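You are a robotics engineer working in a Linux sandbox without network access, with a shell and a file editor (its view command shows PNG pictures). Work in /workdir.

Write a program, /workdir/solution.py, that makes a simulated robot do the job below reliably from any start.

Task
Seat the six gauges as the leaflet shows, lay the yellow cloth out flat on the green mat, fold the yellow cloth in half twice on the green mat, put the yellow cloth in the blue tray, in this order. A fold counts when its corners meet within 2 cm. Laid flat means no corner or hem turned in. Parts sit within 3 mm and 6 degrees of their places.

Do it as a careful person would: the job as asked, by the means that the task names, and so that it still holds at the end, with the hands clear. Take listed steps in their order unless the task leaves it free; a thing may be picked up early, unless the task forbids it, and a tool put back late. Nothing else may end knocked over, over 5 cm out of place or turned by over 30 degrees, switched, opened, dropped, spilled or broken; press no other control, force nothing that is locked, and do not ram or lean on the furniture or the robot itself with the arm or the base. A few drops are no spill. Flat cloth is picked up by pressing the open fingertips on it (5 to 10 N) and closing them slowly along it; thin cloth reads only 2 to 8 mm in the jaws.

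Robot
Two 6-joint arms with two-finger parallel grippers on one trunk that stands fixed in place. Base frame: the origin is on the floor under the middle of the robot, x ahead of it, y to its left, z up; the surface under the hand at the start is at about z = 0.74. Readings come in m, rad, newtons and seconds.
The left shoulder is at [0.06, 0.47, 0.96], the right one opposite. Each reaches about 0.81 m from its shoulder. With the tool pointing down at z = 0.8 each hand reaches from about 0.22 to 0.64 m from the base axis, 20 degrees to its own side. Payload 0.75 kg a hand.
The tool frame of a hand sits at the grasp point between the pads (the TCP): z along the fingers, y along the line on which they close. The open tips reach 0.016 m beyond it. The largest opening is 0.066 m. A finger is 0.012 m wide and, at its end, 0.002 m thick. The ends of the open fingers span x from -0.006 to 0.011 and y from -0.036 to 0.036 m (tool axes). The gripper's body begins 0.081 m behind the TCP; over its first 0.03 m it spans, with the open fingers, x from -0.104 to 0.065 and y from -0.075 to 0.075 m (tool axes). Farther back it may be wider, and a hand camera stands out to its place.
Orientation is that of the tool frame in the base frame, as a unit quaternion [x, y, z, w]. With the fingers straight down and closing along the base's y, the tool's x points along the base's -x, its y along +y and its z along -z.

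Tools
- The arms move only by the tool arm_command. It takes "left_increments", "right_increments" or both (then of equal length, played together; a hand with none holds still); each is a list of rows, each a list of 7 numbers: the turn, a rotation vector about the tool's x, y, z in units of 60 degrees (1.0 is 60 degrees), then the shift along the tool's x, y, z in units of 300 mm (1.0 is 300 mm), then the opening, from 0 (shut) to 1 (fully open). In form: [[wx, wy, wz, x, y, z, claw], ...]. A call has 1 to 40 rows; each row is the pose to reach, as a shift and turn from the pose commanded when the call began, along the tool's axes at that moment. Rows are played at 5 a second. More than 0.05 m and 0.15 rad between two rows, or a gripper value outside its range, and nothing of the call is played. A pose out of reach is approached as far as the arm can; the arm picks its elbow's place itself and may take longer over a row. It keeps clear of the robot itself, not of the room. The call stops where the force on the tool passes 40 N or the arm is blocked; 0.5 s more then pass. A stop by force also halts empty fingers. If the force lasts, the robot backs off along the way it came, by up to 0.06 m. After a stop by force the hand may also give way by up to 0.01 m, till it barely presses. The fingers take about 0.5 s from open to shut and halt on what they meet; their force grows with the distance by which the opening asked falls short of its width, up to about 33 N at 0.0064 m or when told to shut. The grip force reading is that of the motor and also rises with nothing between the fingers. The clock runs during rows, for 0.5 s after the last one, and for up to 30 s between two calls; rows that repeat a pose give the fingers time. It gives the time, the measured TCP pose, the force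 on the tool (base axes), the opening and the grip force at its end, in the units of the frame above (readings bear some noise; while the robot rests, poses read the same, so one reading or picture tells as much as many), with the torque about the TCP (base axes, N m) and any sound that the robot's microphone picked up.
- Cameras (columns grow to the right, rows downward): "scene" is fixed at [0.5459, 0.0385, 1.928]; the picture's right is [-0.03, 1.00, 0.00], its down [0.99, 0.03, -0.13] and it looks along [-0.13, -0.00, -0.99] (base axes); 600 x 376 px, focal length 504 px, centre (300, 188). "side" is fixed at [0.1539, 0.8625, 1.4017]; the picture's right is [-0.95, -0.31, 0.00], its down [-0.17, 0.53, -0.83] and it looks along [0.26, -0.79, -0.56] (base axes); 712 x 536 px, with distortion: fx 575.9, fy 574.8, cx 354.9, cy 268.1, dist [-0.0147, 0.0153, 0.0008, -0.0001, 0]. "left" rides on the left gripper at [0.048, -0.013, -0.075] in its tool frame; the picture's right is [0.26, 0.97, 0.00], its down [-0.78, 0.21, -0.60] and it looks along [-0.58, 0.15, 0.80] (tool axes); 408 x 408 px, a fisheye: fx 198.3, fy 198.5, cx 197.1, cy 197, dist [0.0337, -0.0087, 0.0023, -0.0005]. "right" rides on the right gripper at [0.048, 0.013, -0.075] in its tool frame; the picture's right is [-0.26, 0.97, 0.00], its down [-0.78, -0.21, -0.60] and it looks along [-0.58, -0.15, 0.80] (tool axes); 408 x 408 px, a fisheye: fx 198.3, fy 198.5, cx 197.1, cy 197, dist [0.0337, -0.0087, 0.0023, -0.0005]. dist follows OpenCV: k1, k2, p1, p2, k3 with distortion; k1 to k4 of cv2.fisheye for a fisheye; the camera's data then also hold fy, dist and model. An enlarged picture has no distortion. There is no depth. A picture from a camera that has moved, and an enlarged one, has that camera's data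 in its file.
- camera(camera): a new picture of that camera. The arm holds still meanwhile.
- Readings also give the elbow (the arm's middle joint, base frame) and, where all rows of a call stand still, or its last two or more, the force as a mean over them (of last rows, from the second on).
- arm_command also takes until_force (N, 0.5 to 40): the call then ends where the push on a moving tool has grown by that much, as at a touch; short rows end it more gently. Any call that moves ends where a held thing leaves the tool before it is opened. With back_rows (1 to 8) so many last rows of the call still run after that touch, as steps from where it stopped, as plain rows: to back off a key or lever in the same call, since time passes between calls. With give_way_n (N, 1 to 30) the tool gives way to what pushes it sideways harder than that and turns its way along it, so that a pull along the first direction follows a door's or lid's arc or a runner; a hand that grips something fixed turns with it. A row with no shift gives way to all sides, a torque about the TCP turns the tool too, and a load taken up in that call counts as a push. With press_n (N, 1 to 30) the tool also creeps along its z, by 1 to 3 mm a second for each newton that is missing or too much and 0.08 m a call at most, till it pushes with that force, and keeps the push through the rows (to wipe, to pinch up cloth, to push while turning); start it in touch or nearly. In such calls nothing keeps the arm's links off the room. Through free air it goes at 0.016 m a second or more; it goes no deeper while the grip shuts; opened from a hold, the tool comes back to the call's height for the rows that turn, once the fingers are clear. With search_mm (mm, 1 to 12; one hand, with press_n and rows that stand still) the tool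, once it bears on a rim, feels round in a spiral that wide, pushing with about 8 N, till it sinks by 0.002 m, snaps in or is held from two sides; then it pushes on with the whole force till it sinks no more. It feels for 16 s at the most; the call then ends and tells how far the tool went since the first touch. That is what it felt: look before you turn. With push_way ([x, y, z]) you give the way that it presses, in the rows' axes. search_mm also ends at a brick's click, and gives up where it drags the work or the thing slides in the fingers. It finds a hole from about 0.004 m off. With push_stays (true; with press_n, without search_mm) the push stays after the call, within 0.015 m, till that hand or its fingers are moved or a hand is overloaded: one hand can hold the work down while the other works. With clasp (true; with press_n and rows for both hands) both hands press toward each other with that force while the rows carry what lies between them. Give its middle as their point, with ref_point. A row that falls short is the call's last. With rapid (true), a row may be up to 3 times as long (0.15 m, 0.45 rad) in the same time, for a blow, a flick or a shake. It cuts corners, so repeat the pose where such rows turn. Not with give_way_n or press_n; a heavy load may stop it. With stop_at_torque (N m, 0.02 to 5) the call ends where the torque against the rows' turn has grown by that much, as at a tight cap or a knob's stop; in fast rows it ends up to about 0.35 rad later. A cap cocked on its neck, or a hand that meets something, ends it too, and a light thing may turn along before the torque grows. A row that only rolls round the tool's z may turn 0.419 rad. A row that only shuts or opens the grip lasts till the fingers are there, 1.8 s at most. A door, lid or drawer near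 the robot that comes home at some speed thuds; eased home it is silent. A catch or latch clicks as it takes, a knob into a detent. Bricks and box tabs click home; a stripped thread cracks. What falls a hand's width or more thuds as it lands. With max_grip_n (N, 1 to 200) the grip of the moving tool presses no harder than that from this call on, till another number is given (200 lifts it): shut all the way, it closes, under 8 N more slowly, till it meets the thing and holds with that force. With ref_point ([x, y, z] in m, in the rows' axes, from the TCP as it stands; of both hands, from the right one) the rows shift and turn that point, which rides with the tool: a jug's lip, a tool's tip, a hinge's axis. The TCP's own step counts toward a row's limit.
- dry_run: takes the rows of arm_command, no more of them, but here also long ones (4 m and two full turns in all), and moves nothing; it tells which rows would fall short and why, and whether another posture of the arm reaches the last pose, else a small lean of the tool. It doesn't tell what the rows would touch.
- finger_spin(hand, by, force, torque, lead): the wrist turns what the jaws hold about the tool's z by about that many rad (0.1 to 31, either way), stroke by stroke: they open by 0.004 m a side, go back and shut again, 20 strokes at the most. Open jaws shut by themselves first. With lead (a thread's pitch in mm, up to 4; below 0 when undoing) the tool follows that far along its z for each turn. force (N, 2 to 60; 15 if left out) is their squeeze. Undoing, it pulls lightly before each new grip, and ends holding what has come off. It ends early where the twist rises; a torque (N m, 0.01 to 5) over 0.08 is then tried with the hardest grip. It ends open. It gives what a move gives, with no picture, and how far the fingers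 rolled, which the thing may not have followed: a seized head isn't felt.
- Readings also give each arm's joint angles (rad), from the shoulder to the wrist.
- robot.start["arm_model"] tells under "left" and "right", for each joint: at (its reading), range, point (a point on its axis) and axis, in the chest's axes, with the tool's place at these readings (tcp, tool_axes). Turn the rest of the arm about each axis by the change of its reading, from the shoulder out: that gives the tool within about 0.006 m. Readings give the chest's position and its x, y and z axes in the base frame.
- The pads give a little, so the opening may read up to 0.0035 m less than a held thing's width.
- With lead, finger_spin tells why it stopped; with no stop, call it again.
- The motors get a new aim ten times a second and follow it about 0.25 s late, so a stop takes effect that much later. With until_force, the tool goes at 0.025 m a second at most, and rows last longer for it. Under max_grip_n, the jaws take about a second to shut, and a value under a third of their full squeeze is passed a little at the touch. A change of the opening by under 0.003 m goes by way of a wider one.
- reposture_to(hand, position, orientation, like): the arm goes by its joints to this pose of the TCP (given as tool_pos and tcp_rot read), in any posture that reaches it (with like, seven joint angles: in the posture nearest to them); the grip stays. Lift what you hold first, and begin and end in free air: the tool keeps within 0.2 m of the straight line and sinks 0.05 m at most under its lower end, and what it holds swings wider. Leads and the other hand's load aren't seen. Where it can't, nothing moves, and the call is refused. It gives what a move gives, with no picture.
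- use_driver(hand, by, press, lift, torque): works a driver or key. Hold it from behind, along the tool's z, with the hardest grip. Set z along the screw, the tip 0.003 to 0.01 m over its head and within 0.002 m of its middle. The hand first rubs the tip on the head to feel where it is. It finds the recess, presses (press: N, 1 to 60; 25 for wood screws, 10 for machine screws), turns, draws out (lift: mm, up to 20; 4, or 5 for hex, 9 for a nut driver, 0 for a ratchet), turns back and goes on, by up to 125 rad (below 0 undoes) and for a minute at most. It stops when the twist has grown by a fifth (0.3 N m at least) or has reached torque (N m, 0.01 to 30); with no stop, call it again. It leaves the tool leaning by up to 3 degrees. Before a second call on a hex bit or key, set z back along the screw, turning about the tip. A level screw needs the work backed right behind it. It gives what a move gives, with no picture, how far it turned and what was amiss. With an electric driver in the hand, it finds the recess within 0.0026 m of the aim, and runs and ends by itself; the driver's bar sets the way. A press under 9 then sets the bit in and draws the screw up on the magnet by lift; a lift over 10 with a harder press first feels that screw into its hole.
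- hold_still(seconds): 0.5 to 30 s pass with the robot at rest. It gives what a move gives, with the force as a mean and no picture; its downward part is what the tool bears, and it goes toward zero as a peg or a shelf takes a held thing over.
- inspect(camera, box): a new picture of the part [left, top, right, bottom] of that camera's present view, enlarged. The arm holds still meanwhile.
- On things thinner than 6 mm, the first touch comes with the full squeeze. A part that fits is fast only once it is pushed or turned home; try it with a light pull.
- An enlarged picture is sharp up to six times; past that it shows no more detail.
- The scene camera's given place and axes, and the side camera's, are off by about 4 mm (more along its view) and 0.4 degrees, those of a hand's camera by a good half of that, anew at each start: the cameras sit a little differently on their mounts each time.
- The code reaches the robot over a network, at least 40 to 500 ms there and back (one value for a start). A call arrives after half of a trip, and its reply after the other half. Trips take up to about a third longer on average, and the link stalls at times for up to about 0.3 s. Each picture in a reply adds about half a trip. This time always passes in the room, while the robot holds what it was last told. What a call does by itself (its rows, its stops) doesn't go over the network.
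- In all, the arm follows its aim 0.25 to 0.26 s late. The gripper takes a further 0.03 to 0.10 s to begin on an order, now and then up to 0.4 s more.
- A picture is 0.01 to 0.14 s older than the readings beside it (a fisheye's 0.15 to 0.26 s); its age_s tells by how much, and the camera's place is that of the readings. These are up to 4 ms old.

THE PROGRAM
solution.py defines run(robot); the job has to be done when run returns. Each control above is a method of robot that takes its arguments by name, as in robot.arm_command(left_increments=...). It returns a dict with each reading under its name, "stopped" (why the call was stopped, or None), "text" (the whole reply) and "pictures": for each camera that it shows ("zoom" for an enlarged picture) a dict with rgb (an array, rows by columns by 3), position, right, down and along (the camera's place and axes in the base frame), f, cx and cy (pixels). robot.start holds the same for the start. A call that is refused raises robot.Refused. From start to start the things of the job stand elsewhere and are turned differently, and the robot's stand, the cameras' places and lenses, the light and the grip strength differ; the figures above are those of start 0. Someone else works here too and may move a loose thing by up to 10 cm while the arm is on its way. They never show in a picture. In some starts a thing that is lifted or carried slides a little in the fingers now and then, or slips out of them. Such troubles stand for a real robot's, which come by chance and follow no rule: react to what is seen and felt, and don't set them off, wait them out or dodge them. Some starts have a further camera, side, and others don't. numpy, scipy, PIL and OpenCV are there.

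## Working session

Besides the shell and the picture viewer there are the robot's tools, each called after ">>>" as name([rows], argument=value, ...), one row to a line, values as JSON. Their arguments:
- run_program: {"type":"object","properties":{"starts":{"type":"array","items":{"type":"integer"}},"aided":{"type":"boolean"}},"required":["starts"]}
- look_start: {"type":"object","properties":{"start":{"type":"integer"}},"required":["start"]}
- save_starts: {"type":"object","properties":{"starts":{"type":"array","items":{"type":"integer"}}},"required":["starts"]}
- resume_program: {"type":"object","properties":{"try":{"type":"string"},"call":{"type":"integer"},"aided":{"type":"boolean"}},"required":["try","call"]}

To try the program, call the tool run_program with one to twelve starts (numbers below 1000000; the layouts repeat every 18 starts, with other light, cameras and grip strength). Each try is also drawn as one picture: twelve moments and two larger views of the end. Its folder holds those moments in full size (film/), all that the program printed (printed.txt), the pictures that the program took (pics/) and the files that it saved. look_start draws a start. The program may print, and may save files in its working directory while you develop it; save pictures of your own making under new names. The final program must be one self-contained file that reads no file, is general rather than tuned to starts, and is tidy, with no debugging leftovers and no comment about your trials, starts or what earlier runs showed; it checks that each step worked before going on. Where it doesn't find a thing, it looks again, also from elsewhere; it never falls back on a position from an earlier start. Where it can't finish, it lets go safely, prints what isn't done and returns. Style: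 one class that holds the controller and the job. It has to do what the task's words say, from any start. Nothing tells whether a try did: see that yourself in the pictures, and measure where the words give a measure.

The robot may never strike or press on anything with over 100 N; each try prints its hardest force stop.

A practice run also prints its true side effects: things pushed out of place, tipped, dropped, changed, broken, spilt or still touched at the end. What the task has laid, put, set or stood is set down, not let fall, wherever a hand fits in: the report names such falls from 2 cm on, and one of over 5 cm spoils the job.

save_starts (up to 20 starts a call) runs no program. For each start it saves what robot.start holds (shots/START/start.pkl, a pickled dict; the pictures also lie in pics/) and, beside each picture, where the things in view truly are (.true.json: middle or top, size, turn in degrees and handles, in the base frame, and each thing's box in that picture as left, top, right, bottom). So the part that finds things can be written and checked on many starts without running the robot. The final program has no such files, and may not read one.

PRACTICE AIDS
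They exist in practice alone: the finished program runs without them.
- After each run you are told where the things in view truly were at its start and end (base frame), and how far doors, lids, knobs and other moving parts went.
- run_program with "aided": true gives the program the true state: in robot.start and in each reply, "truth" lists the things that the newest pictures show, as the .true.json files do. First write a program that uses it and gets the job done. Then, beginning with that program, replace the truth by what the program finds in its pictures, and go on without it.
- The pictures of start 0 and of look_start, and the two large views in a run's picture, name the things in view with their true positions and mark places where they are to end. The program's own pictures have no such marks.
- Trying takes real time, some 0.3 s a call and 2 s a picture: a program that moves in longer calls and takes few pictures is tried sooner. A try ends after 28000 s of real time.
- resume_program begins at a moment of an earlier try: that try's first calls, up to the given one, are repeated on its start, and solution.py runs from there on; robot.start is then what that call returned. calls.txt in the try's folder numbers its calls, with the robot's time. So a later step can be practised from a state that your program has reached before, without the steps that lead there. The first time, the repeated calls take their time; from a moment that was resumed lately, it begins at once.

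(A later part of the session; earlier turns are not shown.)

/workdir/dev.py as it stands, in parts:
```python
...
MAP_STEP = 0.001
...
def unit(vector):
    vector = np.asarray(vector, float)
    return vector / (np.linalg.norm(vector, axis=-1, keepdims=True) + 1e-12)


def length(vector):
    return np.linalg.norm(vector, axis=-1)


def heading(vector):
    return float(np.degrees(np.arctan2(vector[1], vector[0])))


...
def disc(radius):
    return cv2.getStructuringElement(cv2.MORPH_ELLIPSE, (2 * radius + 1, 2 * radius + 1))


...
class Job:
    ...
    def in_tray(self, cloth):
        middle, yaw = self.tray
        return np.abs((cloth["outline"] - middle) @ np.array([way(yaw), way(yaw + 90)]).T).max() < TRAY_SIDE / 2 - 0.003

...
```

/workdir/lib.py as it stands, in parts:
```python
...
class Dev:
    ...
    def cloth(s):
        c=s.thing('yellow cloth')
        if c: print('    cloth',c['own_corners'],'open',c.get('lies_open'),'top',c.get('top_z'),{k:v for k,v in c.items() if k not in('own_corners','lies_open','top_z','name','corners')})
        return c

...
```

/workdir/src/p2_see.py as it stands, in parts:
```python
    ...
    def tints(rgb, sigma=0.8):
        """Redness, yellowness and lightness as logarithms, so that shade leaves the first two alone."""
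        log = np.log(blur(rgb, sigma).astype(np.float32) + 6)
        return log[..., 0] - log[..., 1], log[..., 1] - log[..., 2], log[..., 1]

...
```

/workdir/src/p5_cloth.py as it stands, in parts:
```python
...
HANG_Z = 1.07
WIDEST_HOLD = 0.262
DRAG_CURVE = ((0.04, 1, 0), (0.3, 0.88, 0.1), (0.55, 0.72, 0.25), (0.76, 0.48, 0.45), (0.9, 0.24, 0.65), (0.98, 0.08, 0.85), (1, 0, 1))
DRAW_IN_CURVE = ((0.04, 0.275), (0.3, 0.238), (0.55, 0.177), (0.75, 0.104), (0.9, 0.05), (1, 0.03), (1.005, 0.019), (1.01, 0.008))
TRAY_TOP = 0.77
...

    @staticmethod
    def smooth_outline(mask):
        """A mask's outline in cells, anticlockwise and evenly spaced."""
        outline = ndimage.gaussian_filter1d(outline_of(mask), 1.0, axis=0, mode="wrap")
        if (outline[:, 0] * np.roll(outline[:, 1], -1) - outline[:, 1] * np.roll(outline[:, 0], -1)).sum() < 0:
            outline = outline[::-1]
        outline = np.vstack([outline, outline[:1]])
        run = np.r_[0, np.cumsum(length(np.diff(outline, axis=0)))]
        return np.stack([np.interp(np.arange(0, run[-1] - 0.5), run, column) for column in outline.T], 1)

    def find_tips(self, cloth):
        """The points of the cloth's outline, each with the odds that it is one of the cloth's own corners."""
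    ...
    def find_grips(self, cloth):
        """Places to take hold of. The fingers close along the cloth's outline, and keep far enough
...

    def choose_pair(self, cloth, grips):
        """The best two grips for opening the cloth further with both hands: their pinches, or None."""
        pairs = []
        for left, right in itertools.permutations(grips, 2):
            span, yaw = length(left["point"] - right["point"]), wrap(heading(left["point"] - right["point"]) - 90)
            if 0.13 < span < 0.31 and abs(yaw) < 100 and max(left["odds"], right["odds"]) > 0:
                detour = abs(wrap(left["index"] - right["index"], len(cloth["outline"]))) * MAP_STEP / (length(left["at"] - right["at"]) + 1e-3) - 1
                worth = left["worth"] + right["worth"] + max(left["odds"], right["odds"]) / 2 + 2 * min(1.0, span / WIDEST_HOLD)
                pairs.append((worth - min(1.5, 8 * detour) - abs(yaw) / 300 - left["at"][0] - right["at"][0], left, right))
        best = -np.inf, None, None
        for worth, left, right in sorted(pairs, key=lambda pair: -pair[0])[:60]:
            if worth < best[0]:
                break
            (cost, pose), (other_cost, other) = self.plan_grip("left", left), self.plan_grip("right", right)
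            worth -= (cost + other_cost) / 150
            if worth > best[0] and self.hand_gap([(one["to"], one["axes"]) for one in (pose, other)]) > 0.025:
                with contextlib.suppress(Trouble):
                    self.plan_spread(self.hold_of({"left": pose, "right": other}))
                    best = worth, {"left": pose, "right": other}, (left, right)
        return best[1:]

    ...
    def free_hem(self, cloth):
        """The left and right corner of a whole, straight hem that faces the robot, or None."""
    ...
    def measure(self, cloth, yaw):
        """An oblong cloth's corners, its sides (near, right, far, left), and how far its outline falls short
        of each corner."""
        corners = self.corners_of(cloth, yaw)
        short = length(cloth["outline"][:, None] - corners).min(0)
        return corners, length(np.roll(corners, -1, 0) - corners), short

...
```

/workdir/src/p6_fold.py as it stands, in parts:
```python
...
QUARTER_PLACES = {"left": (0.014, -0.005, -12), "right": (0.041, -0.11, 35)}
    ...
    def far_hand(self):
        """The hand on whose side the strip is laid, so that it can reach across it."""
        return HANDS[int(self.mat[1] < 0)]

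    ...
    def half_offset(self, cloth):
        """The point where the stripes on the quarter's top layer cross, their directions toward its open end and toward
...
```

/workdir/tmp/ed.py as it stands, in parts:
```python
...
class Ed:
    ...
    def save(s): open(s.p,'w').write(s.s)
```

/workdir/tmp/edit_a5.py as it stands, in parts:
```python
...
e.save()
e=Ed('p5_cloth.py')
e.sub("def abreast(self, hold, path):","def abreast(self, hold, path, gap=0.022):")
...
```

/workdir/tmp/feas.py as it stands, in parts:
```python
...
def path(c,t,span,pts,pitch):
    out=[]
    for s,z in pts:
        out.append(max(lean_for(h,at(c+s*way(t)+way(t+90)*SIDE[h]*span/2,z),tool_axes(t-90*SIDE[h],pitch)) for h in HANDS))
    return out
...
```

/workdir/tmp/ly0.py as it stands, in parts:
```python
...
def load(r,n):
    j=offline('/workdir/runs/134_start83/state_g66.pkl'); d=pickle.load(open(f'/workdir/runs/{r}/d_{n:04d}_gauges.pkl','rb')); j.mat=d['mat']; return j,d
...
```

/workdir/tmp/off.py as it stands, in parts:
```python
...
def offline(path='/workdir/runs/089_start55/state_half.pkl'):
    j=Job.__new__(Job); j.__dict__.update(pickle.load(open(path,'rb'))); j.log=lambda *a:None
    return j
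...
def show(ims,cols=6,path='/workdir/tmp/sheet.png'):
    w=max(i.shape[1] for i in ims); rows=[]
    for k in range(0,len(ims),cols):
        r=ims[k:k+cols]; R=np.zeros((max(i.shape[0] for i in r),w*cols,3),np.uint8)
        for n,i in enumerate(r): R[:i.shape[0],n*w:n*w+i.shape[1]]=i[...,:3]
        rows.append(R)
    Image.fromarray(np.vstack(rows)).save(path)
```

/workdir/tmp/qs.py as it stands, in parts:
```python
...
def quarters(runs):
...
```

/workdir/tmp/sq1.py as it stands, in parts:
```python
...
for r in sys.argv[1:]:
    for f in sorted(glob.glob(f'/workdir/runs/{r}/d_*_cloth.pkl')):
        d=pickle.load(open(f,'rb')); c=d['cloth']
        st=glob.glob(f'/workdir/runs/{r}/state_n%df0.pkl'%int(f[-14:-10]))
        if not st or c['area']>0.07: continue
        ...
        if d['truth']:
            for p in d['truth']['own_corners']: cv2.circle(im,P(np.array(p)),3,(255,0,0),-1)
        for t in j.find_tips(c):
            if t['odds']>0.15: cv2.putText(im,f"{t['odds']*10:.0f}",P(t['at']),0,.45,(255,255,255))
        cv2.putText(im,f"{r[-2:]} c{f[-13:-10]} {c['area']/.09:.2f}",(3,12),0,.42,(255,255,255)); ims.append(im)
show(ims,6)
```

View /workdir/tmp/sheet.png

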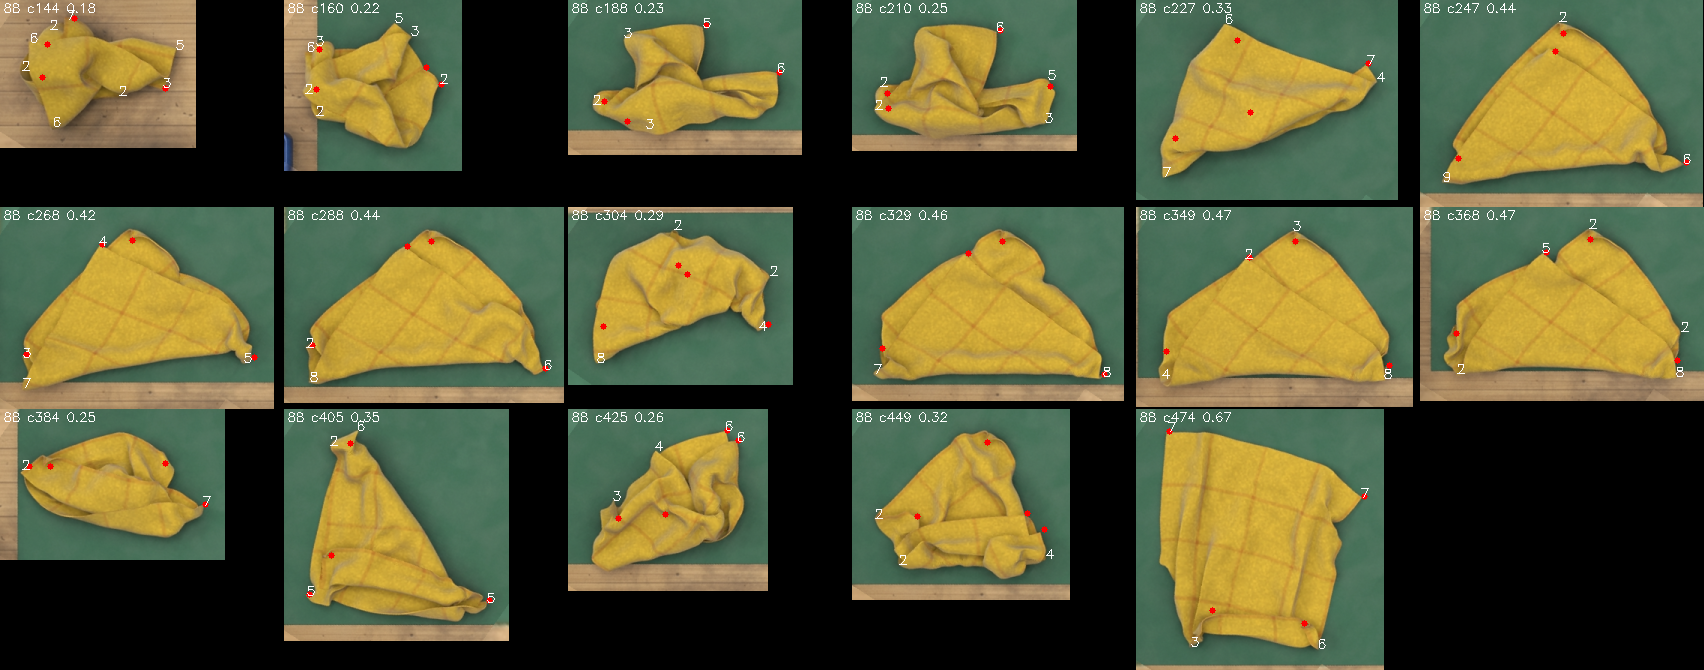

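```bash
cd /workdir; grep -n "def tints" -A8 src/p2_see.py; cat tmp/off.py | head -40; cat > tmp/wv1.py <<'E'
import sys; sys.path.insert(0,'/workdir/tmp')
from off import *
ims=[]
for r,ns in (('157_start88',(160,227,247,268,329,368,405,474)),('157_start85',(231,251,366,407))):
  for n in ns:
    d=pickle.load(open(f'/workdir/runs/{r}/d_{n:04d}_cloth.pkl','rb')); c=d['cloth']
    j=offline(glob.glob(f'/workdir/runs/{r}/state_n{n}f0.pkl')[0])
    red=j.tints(c['image'],0.5)[0]
    xx,xy,yy=(ndimage.gaussian_filter(red,2.0,o) for o in ((2,0),(1,1),(0,2)))
    z=(xx-yy+2j*xy); inside=cv2.erode(c['mask'].astype(np.uint8),disc(7))>0
    k=np.minimum(np.abs(z),-(xx+yy))*inside
    print(n,np.percentile(k[inside],[50,80,90,95,99]).round(4))
    w=np.clip((k-0.001)/0.002,0,1); ang=np.angle(z*z)
    hsv=np.stack([(ang%(2*np.pi))/(2*np.pi)*179,np.full(k.shape,255),w*255],-1).astype(np.uint8)
    im=cv2.cvtColor(hsv,cv2.COLOR_HSV2RGB); im[~c['mask']]=60
    s=(w*np.exp(1j*ang)).sum(); print('   dir',round(np.degrees(np.angle(s))/4),'coh',round(abs(s)/w.sum(),2),round(w.sum()))
    ims.append(cv2.resize(im,None,fx=.75,fy=.75,interpolation=cv2.INTER_AREA))
show(ims,6)
E
python3 tmp/wv1.py
```

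```text
92:    def tints(rgb, sigma=0.8):
93-        """Redness, yellowness and lightness as logarithms, so that shade leaves the first two alone."""
94-        log = np.log(blur(rgb, sigma).astype(np.float32) + 6)
95-        return log[..., 0] - log[..., 1], log[..., 1] - log[..., 2], log[..., 1]
96-
97-    def is_mat(self, rgb):
98-        red, yellow, light = self.tints(rgb)
99-        return (red < -0.2) & (yellow > 0.04) & (yellow < 0.5) & (light > 3.3)
100-
import sys,pickle,types,numpy as np
sys.path.insert(0,'/workdir')
import solution as S
from solution import *
def offline(path='/workdir/runs/089_start55/state_half.pkl'):
    j=Job.__new__(Job); j.__dict__.update(pickle.load(open(path,'rb'))); j.log=lambda *a:None
    return j
def set_mat(j,m):
    d=np.array(m)-j.mat; j.mat=np.array(m,float); j.around=j.around+np.r_[d,0,0]; j.tray=(j.tray[0]+d,j.tray[1])
MATS=[(.461,-.03),(.511,.02),(.461,-.13),(.511,-.08),(.561,-.03),(.461,.07),(.461,-.08)]
import glob,cv2
from PIL import Image
def show(ims,cols=6,path='/workdir/tmp/sheet.png'):
    w=max(i.shape[1] for i in ims); rows=[]
    for k in range(0,len(ims),cols):
        r=ims[k:k+cols]; R=np.zeros((max(i.shape[0] for i in r),w*cols,3),np.uint8)
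        for n,i in enumerate(r): R[:i.shape[0],n*w:n*w+i.shape[1]]=i[...,:3]
        rows.append(R)
    Image.fromarray(np.vstack(rows)).save(path)
160 [-0.0001  0.0006  0.0017  0.0036  0.0064]
   dir 38 coh 0.13 1449
227 [-0.      0.0005  0.002   0.0042  0.0059]
   dir -22 coh 0.63 2485
247 [-0.0001  0.0004  0.0013  0.0036  0.006 ]
   dir -37 coh 0.7 2775
268 [-0.0001  0.0004  0.0013  0.0038  0.0061]
   dir -27 coh 0.74 2671
329 [-0.0001  0.0004  0.0015  0.0038  0.0061]
   dir -41 coh 0.67 3060
368 [-0.0001  0.0004  0.0012  0.0037  0.0061]
   dir -42 coh 0.65 2951
405 [-0.0002  0.0008  0.0027  0.0046  0.0064]
   dir -9 coh 0.56 3348
474 [-0.0001  0.0005  0.0022  0.0045  0.0064]
   dir -10 coh 0.77 5602
231 [-0.0002  0.0007  0.0014  0.0038  0.0063]
   dir -39 coh 0.53 3450
251 [-0.0002  0.0008  0.0016  0.0036  0.0062]
   dir 3 coh 0.36 3168
366 [-0.0001  0.0008  0.0021  0.0043  0.0065]
   dir 17 coh 0.56 1837
407 [-0.0002  0.0008  0.0019  0.0043  0.0065]
   dir -3 coh 0.4 4331
```

View /workdir/tmp/sheet.png

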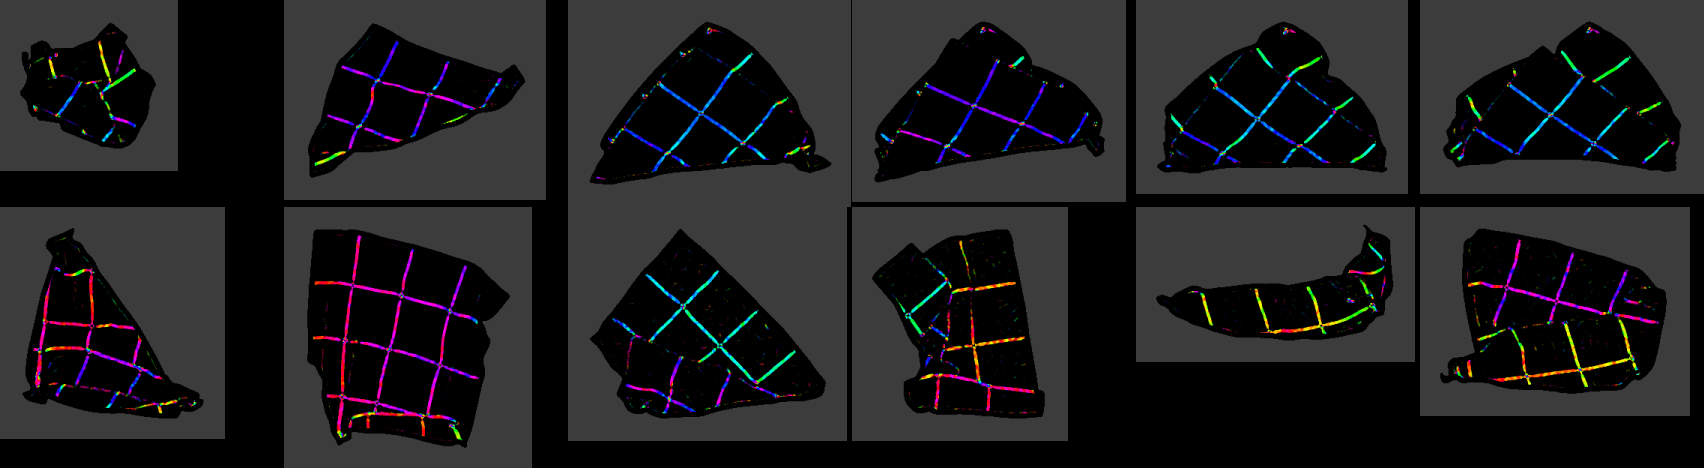

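```bash
cd /workdir; cp -r src src_bak_1400; cat > tmp/edit1.py <<'E'
import sys; sys.path.insert(0,'tmp'); from ed import Ed
e=Ed('p5_cloth.py')
e.sub('''    @staticmethod
    def corners_of(cloth, yaw):''','''    def find_stripes(self, cloth):
        """The points of the cloth that lie on one of its red stripes, and the stripes' headings there."""
        red = self.tints(cloth["image"], 0.5)[0]
        xx, xy, yy = (ndimage.gaussian_filter(red, 2.0, order) for order in ((2, 0), (1, 1), (0, 2)))
        ridge = xx - yy + 2j * xy
        found = (np.minimum(np.abs(ridge), -xx - yy) > 0.0025) & (cv2.erode(cloth["mask"].astype(np.uint8), disc(7)) > 0)
        return cloth["origin"] + MAP_STEP * np.argwhere(found), np.degrees(np.angle(ridge[found])) / 2

    @staticmethod
    def corners_of(cloth, yaw):''')
e.sub('''    def choose_pair(self, cloth, grips):
        """The best two grips for opening the cloth further with both hands: their pinches, or None."""
        pairs = []
''','''    @staticmethod
    def along_weave(stripes, first, last):
        """How well the line between two points follows the stripes beside it: 1 along a hem, -1 along a diagonal."""
        (points, headings), along = stripes, unit(last - first)
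        near = length(points - first - np.outer(np.clip((points - first) @ along, 0, length(last - first)), along)) < 0.045
        return np.cos(4 * np.radians(headings[near] - heading(along))).sum() / (near.sum() + 100)

    def choose_pair(self, cloth, grips):
        """The best two grips for opening the cloth further with both hands: their pinches, or None."""
        pairs, stripes = [], self.find_stripes(cloth)
''')
e.sub('''                pairs.append((worth - min''','''                worth += WEAVE_WEIGHT * self.along_weave(stripes, left["at"], right["at"])
                pairs.append((worth - min''')
e.sub('WIDEST_HOLD = 0.262\n','WIDEST_HOLD = 0.262\nWEAVE_WEIGHT = 0.8\n')
e.save()
E
python3 tmp/edit1.py && python3 build.py && cat > tmp/wv2.py <<'E'
import sys,time; sys.path.insert(0,'/workdir/tmp')
from off import *
ims=[]
for r in sys.argv[1:]:
    for f in sorted(glob.glob(f'/workdir/runs/{r}/d_*_cloth.pkl')):
        d=pickle.load(open(f,'rb')); c=d['cloth']
        st=glob.glob(f'/workdir/runs/{r}/state_n%df0.pkl'%int(f[-14:-10]))
        if not st or not 0.028<c['area']<0.06: continue
        j=offline(st[0]); z=0.7; j.tried=[]
        c=dict(c,tips=j.find_tips(c))
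        if j.free_hem(c): continue
        im=cv2.resize(c['image'],None,fx=z,fy=z,interpolation=cv2.INTER_AREA).copy()
        P=lambda p:(int(((p[:2]-c['origin'])/MAP_STEP*z)[1]),int(((p[:2]-c['origin'])/MAP_STEP*z)[0]))
        if d['truth']:
            for p in d['truth']['own_corners']: cv2.circle(im,P(np.array(p)),3,(255,0,0),-1)
        g=j.find_grips(c); res=[]
        for w,col in ((0,(255,255,255)),(0.8,(0,0,255))):
            S.WEAVE_WEIGHT=w; poses,pair=j.choose_pair(c,g)
            if pair: cv2.line(im,P(pair[0]['point']),P(pair[1]['point']),col,3 if w==0 else 1); res.append((pair[0]['index'],pair[1]['index']))
        cv2.putText(im,f"{r[-2:]} c{f[-13:-10]} {c['area']/.09:.2f}",(3,12),0,.42,(255,255,255))
        if len(set(res))>1 or r.endswith('88'): ims.append(im)
print(len(ims)); show(ims[:28],7)
E
time python3 tmp/wv2.py 157_start88 157_start85 157_start89 157_start94 157_start95 157_start84 157_start90 157_start86
```

```text
13
real	0m28.537s
user	0m28.315s
sys	0m0.327s
```

View /workdir/tmp/sheet.png

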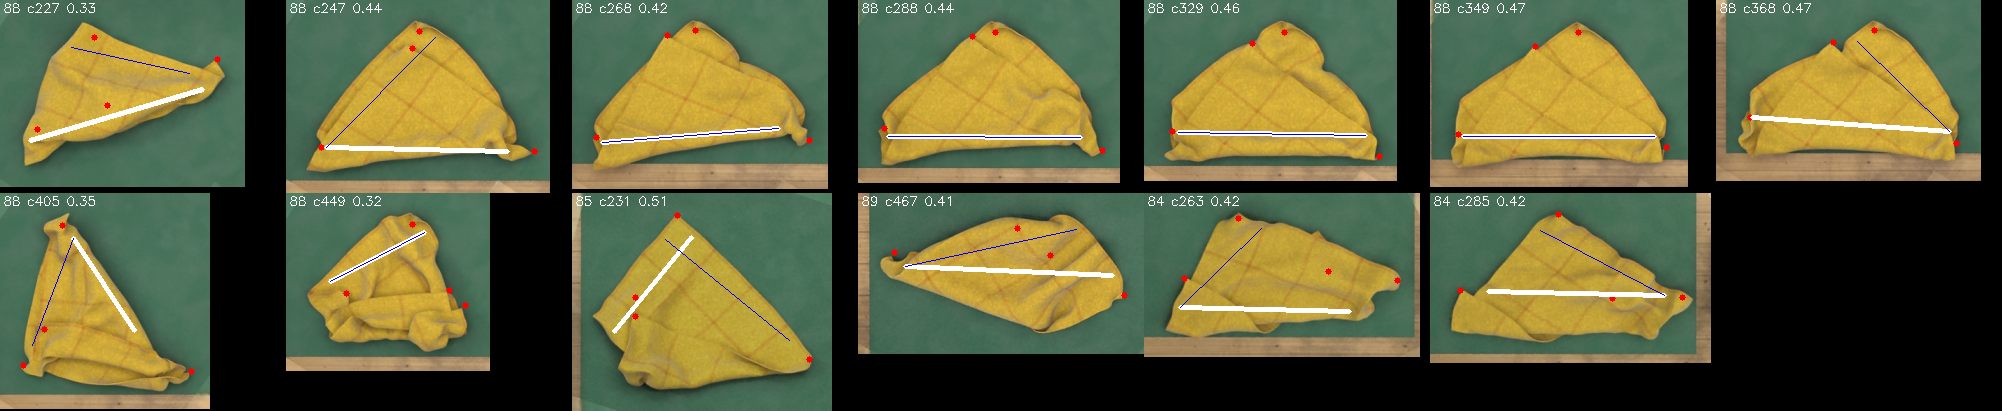

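```bash
cd /workdir; sed -i 's/((0,(255,255,255)),(0.8,(0,0,255)))/((0.8,(255,255,255)),(1.5,(0,0,255)))/; s/3 if w==0 else 1/3 if w<1 else 1/; s/ or r.endswith(.88.)//' tmp/wv2.py; python3 tmp/wv2.py 157_start88 157_start85 157_start89 157_start94 157_start95 157_start84 157_start90 157_start86 157_start91 157_start87; cp tmp/sheet.png tmp/sheet_a.png; cat > tmp/qn1.py <<'E'
import sys; sys.path.insert(0,'/workdir/tmp')
from off import *
from qs import quarters,tile
ims=[]
for name,j,c,k,gap in quarters(range(int(sys.argv[1]),int(sys.argv[2])+1)):
    if j.in_tray(c): continue
    j.trace_quarter=lambda *a:None
    try: cross,axes,off=j.half_offset(c)
    except Trouble as e: print(name,e); continue
    pts,hd=j.find_stripes(c); q=np.linalg.solve(axes.T,(pts-cross).T)
    stray=(np.abs(q).min(0)>0.008).sum()
    cov=[]
    for a in (0,1):
        on=q[a][np.abs(q[1-a])<0.008]
        cov+=[np.mean([ (np.abs(on-s*x)<0.002).any() for x in np.arange(0.01,0.056,0.002)]) for s in (1,-1)]
    cor,sides,short=j.measure(c,QUARTER_PLACES[j.far_hand()][2])
    print(name[:3],name[9:],'t',j.touch_ups,'gap',round(gap*1e3),'off',(off*1e3).round().astype(int),'stray',stray,'cov',np.round(cov,1),'short',round(short.max()*1e3),'sides',round(sides.max()*1e3),round(sides.min()*1e3),'a',round(c['area']/.09,3))
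E
python3 tmp/qn1.py 157 157
```

```text
9
157 84c640 t 0 gap 37 off [ 8 21] stray 776 cov [1. 1. 1. 1.] short 16 sides 164 148 a 0.259
157 84c649 t 1 gap 32 off [ 4 15] stray 627 cov [1. 1. 1. 1.] short 6 sides 157 144 a 0.252
157 84c658 t 2 gap 27 off [5 8] stray 570 cov [1. 1. 1. 1.] short 10 sides 158 143 a 0.249
157 84c667 t 3 gap 26 off [5 7] stray 564 cov [1. 1. 1. 1.] short 10 sides 158 144 a 0.249
157 86c465 t 0 gap 14 off [-6 -6] stray 475 cov [0.8 1.  1.  1. ] short 8 sides 153 136 a 0.245
157 86c474 t 1 gap 13 off [-7 -6] stray 469 cov [0.8 1.  1.  1. ] short 8 sides 153 136 a 0.246
157 87c356 t 0 gap 21 off [-8 -9] stray 114 cov [1. 1. 1. 1.] short 7 sides 158 146 a 0.257
157 87c365 t 1 gap 18 off [-6 -5] stray 433 cov [1. 1. 1. 1.] short 6 sides 160 147 a 0.258
157 87c374 t 2 gap 17 off [-8 -6] stray 243 cov [1. 1. 1. 1.] short 5 sides 157 146 a 0.256
157 89c718 t 0 gap 31 off [32 -1] stray 854 cov [1.  0.9 1.  1. ] short 10 sides 162 151 a 0.266
157 89c727 t 1 gap 25 off [10 -3] stray 626 cov [1. 1. 1. 1.] short 10 sides 152 150 a 0.256
157 89c736 t 2 gap 25 off [11 -3] stray 672 cov [1. 1. 1. 1.] short 11 sides 154 150 a 0.258
157 90c412 t 0 gap 23 off [-15  -1] stray 282 cov [1. 1. 1. 1.] short 14 sides 163 142 a 0.253
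157 90c421 t 1 gap 17 off [-7 -4] stray 209 cov [1. 1. 1. 1.] short 7 sides 158 145 a 0.252
157 90c430 t 2 gap 15 off [-8 -5] stray 197 cov [1. 1. 1. 1.] short 7 sides 157 145 a 0.253
157 91c620 t 0 gap 18 off [ -6 -11] stray 34 cov [1. 1. 1. 1.] short 6 sides 151 141 a 0.243
157 91c629 t 1 gap 16 off [-6 -2] stray 17 cov [1. 1. 1. 1.] short 7 sides 151 145 a 0.244
157 91c638 t 2 gap 16 off [-7 -7] stray 21 cov [1. 1. 1. 1.] short 7 sides 152 144 a 0.245
157 92c333 t 0 gap 25 off [-7 -2] stray 55 cov [1. 1. 1. 1.] short 9 sides 154 141 a 0.241
157 92c342 t 1 gap 24 off [-6 -3] stray 37 cov [1. 1. 1. 1.] short 10 sides 154 142 a 0.241
157 93c275 t 0 gap 14 off [ -2 -10] stray 0 cov [1. 1. 1. 1.] short 7 sides 154 145 a 0.248
157 93c284 t 1 gap 19 off [-2  2] stray 2 cov [1. 1. 1. 1.] short 9 sides 151 146 a 0.247
157 93c293 t 2 gap 20 off [-2  2] stray 2 cov [1. 1. 1. 1.] short 8 sides 151 146 a 0.248
157 94c411 t 0 gap 34 off [-8  6] stray 586 cov [1. 1. 1. 1.] short 23 sides 165 143 a 0.266
157 94c420 t 1 gap 43 off [-2  3] stray 578 cov [1. 1. 1. 1.] short 30 sides 171 141 a 0.272
157 94c429 t 2 gap 43 off [-2  2] stray 581 cov [1. 1. 1. 1.] short 30 sides 171 141 a 0.272
157 95c533 t 0 gap 43 off [ 26 -30] stray 341 cov [1. 1. 1. 1.] short 26 sides 181 139 a 0.252
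157 95c542 t 1 gap 39 off [ 23 -18] stray 127 cov [1. 1. 1. 1.] short 18 sides 180 141 a 0.245
157 95c551 t 2 gap 30 off [ 5 -8] stray 182 cov [1. 1. 1. 1.] short 28 sides 171 143 a 0.248
157 95c560 t 3 gap 33 off [ 1 -8] stray 190 cov [1. 1. 1. 1.] short 27 sides 172 144 a 0.251
157 95c578 t 4 gap 33 off [ 1 -8] stray 163 cov [1. 1. 1. 1.] short 22 sides 166 147 a 0.251
157 95c596 t 5 gap 32 off [ 1 -6] stray 148 cov [1. 1. 1. 1.] short 20 sides 165 147 a 0.25
```

View /workdir/tmp/sheet_a.png

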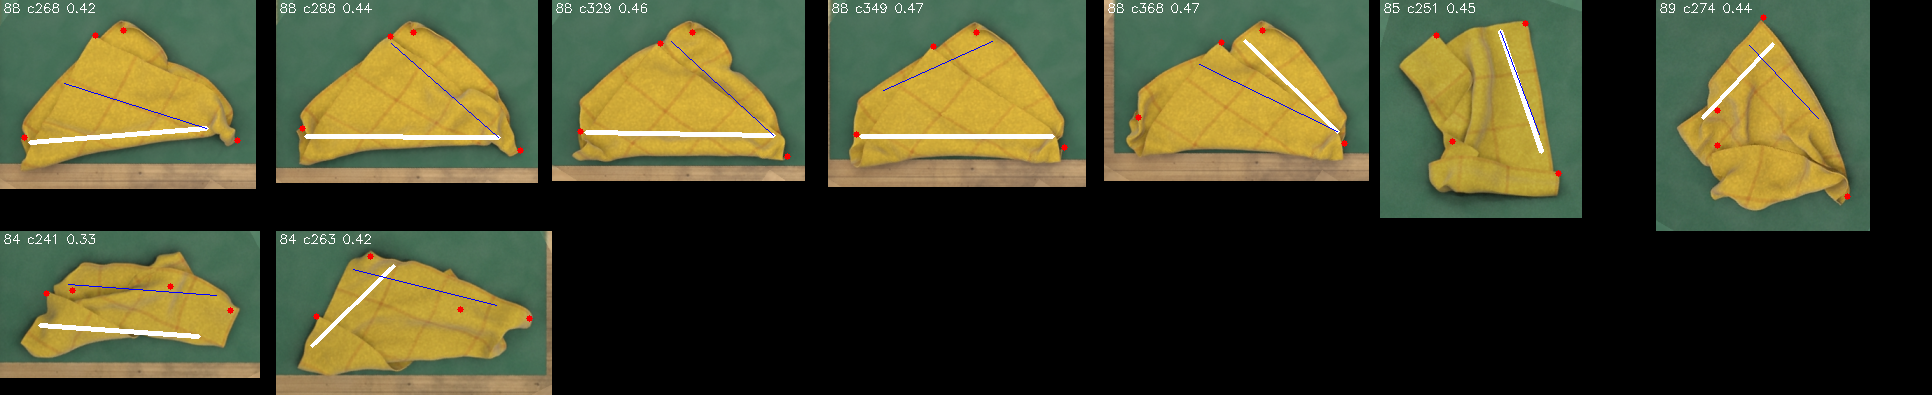

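```bash
cd /workdir; sed -i 's/WEAVE_WEIGHT = 0.8/WEAVE_WEIGHT = 1.5/' src/p5_cloth.py; cat > tmp/qn2.py <<'E'
import sys; sys.path.insert(0,'/workdir/tmp')
from off import *
from qs import quarters,tile
for name,j,c,k,gap in quarters(range(int(sys.argv[1]),int(sys.argv[2])+1)):
    if j.in_tray(c) or j.touch_ups>0: continue
    j.trace_quarter=lambda *a:None
    try: cross,axes,off=j.half_offset(c)
    except Trouble as e: print(name,e); continue
    pts,hd=j.find_stripes(c); q=np.linalg.solve(axes.T,(pts-cross).T)
    stray=(np.abs(q).min(0)>0.008).mean()
    kk=np.linalg.solve(axes.T,(k[np.argsort(k[:,2])][:,:2]-cross).T).T
    tr=(kk[:2].mean(0)-kk[2:].mean(0))*1e3
    cor,sides,short=j.measure(c,QUARTER_PLACES[j.far_hand()][2])
    print(name[:3],name[9:],j.far_hand()[0],'gap',round(gap*1e3),'off',(off*1e3).round().astype(int),'true',tr.round().astype(int),'stray',round(stray,2),'short',round(short.max()*1e3),'a',round(c['area']/.09,3))
E
python3 tmp/qn2.py 135 157; grep -n "def trace_quarter" -A14 src/dbg.py
```

```text
137 77c029 l gap 57 off [-8 12] true [ 1 -2] stray 0.31 short 45 a 0.26
138 79c029 r gap 30 off [-23 -21] true [-24  -1] stray 0.18 short 11 a 0.249
139 77c028 l gap 41 off [-25  -4] true [ 1 -3] stray 0.21 short 15 a 0.258
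140 77c028 l gap 43 off [-21  -1] true [-2 -2] stray 0.22 short 22 a 0.267
146 77c036 l gap 17 off [7 4] true [3 5] stray 0.34 short 9 a 0.248
147 77c025 l gap 46 off [-12  -9] true [  9 -10] stray 0.27 short 25 a 0.264
148 79c046 r gap 43 off [-9  7] true [-10 -12] stray 0.16 short 13 a 0.24
149 79c025 r gap 43 off [ -8 -32] true [  3 -11] stray 0.23 short 22 a 0.258
150 77c036 l gap 37 off [-7 18] true [-10  22] stray 0.32 short 14 a 0.248
151 77c036 l gap 20 off [-14   5] true [-6  3] stray 0.3 short 10 a 0.249
152 79c045 r gap 20 off [ -2 -16] true [-1  3] stray 0.2 short 26 a 0.256
157 84c640 l gap 37 off [ 8 21] true [-2 22] stray 0.44 short 16 a 0.259
157 86c465 l gap 14 off [-6 -6] true [-1  1] stray 0.33 short 8 a 0.245
157 87c356 r gap 21 off [-8 -9] true [-7  4] stray 0.1 short 7 a 0.257
157 89c718 r gap 31 off [32 -1] true [-10   2] stray 0.48 short 10 a 0.266
157 90c412 r gap 23 off [-15  -1] true [-15  11] stray 0.21 short 14 a 0.253
157 91c620 l gap 18 off [ -6 -11] true [-2 -5] stray 0.03 short 6 a 0.243
157 92c333 r gap 25 off [-7 -2] true [-13   6] stray 0.06 short 9 a 0.241
157 93c275 r gap 14 off [ -2 -10] true [-7  3] stray 0.0 short 7 a 0.248
157 94c411 r gap 34 off [-8  6] true [10 -7] stray 0.37 short 23 a 0.266
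157 95c533 l gap 43 off [ 26 -30] true [3 0] stray 0.24 short 26 a 0.252
81:    def trace_quarter(self, cross, axes):
82-        t = self.truth("yellow cloth")
83-        if t and hasattr(self, "k0"):
84-            k, k0 = np.array(t["own_corners"]), self.k0; top = (k0[:, 1] - k0[:, 1].mean()) * SIDE[self.far_hand()] < 0
85-            k = k[[*sorted(np.flatnonzero(~top), key=lambda a: -k0[a, 2]), *sorted(np.flatnonzero(top), key=lambda a: k0[a, 2])]]
86-            K = np.linalg.solve(axes.T, (k[:, :2] - cross).T).T * 1e3 - 74.5
87-            self.log("QK", "g%d xy%d" % (length(k[:, None] - k).max() * 1e3, length(k[:, None, :2] - k[:, :2]).max() * 1e3), " ".join("(%d %d %d)" % (*a, (z - MAT_Z) * 1e3) for a, z in zip(K, k[:, 2])))
```

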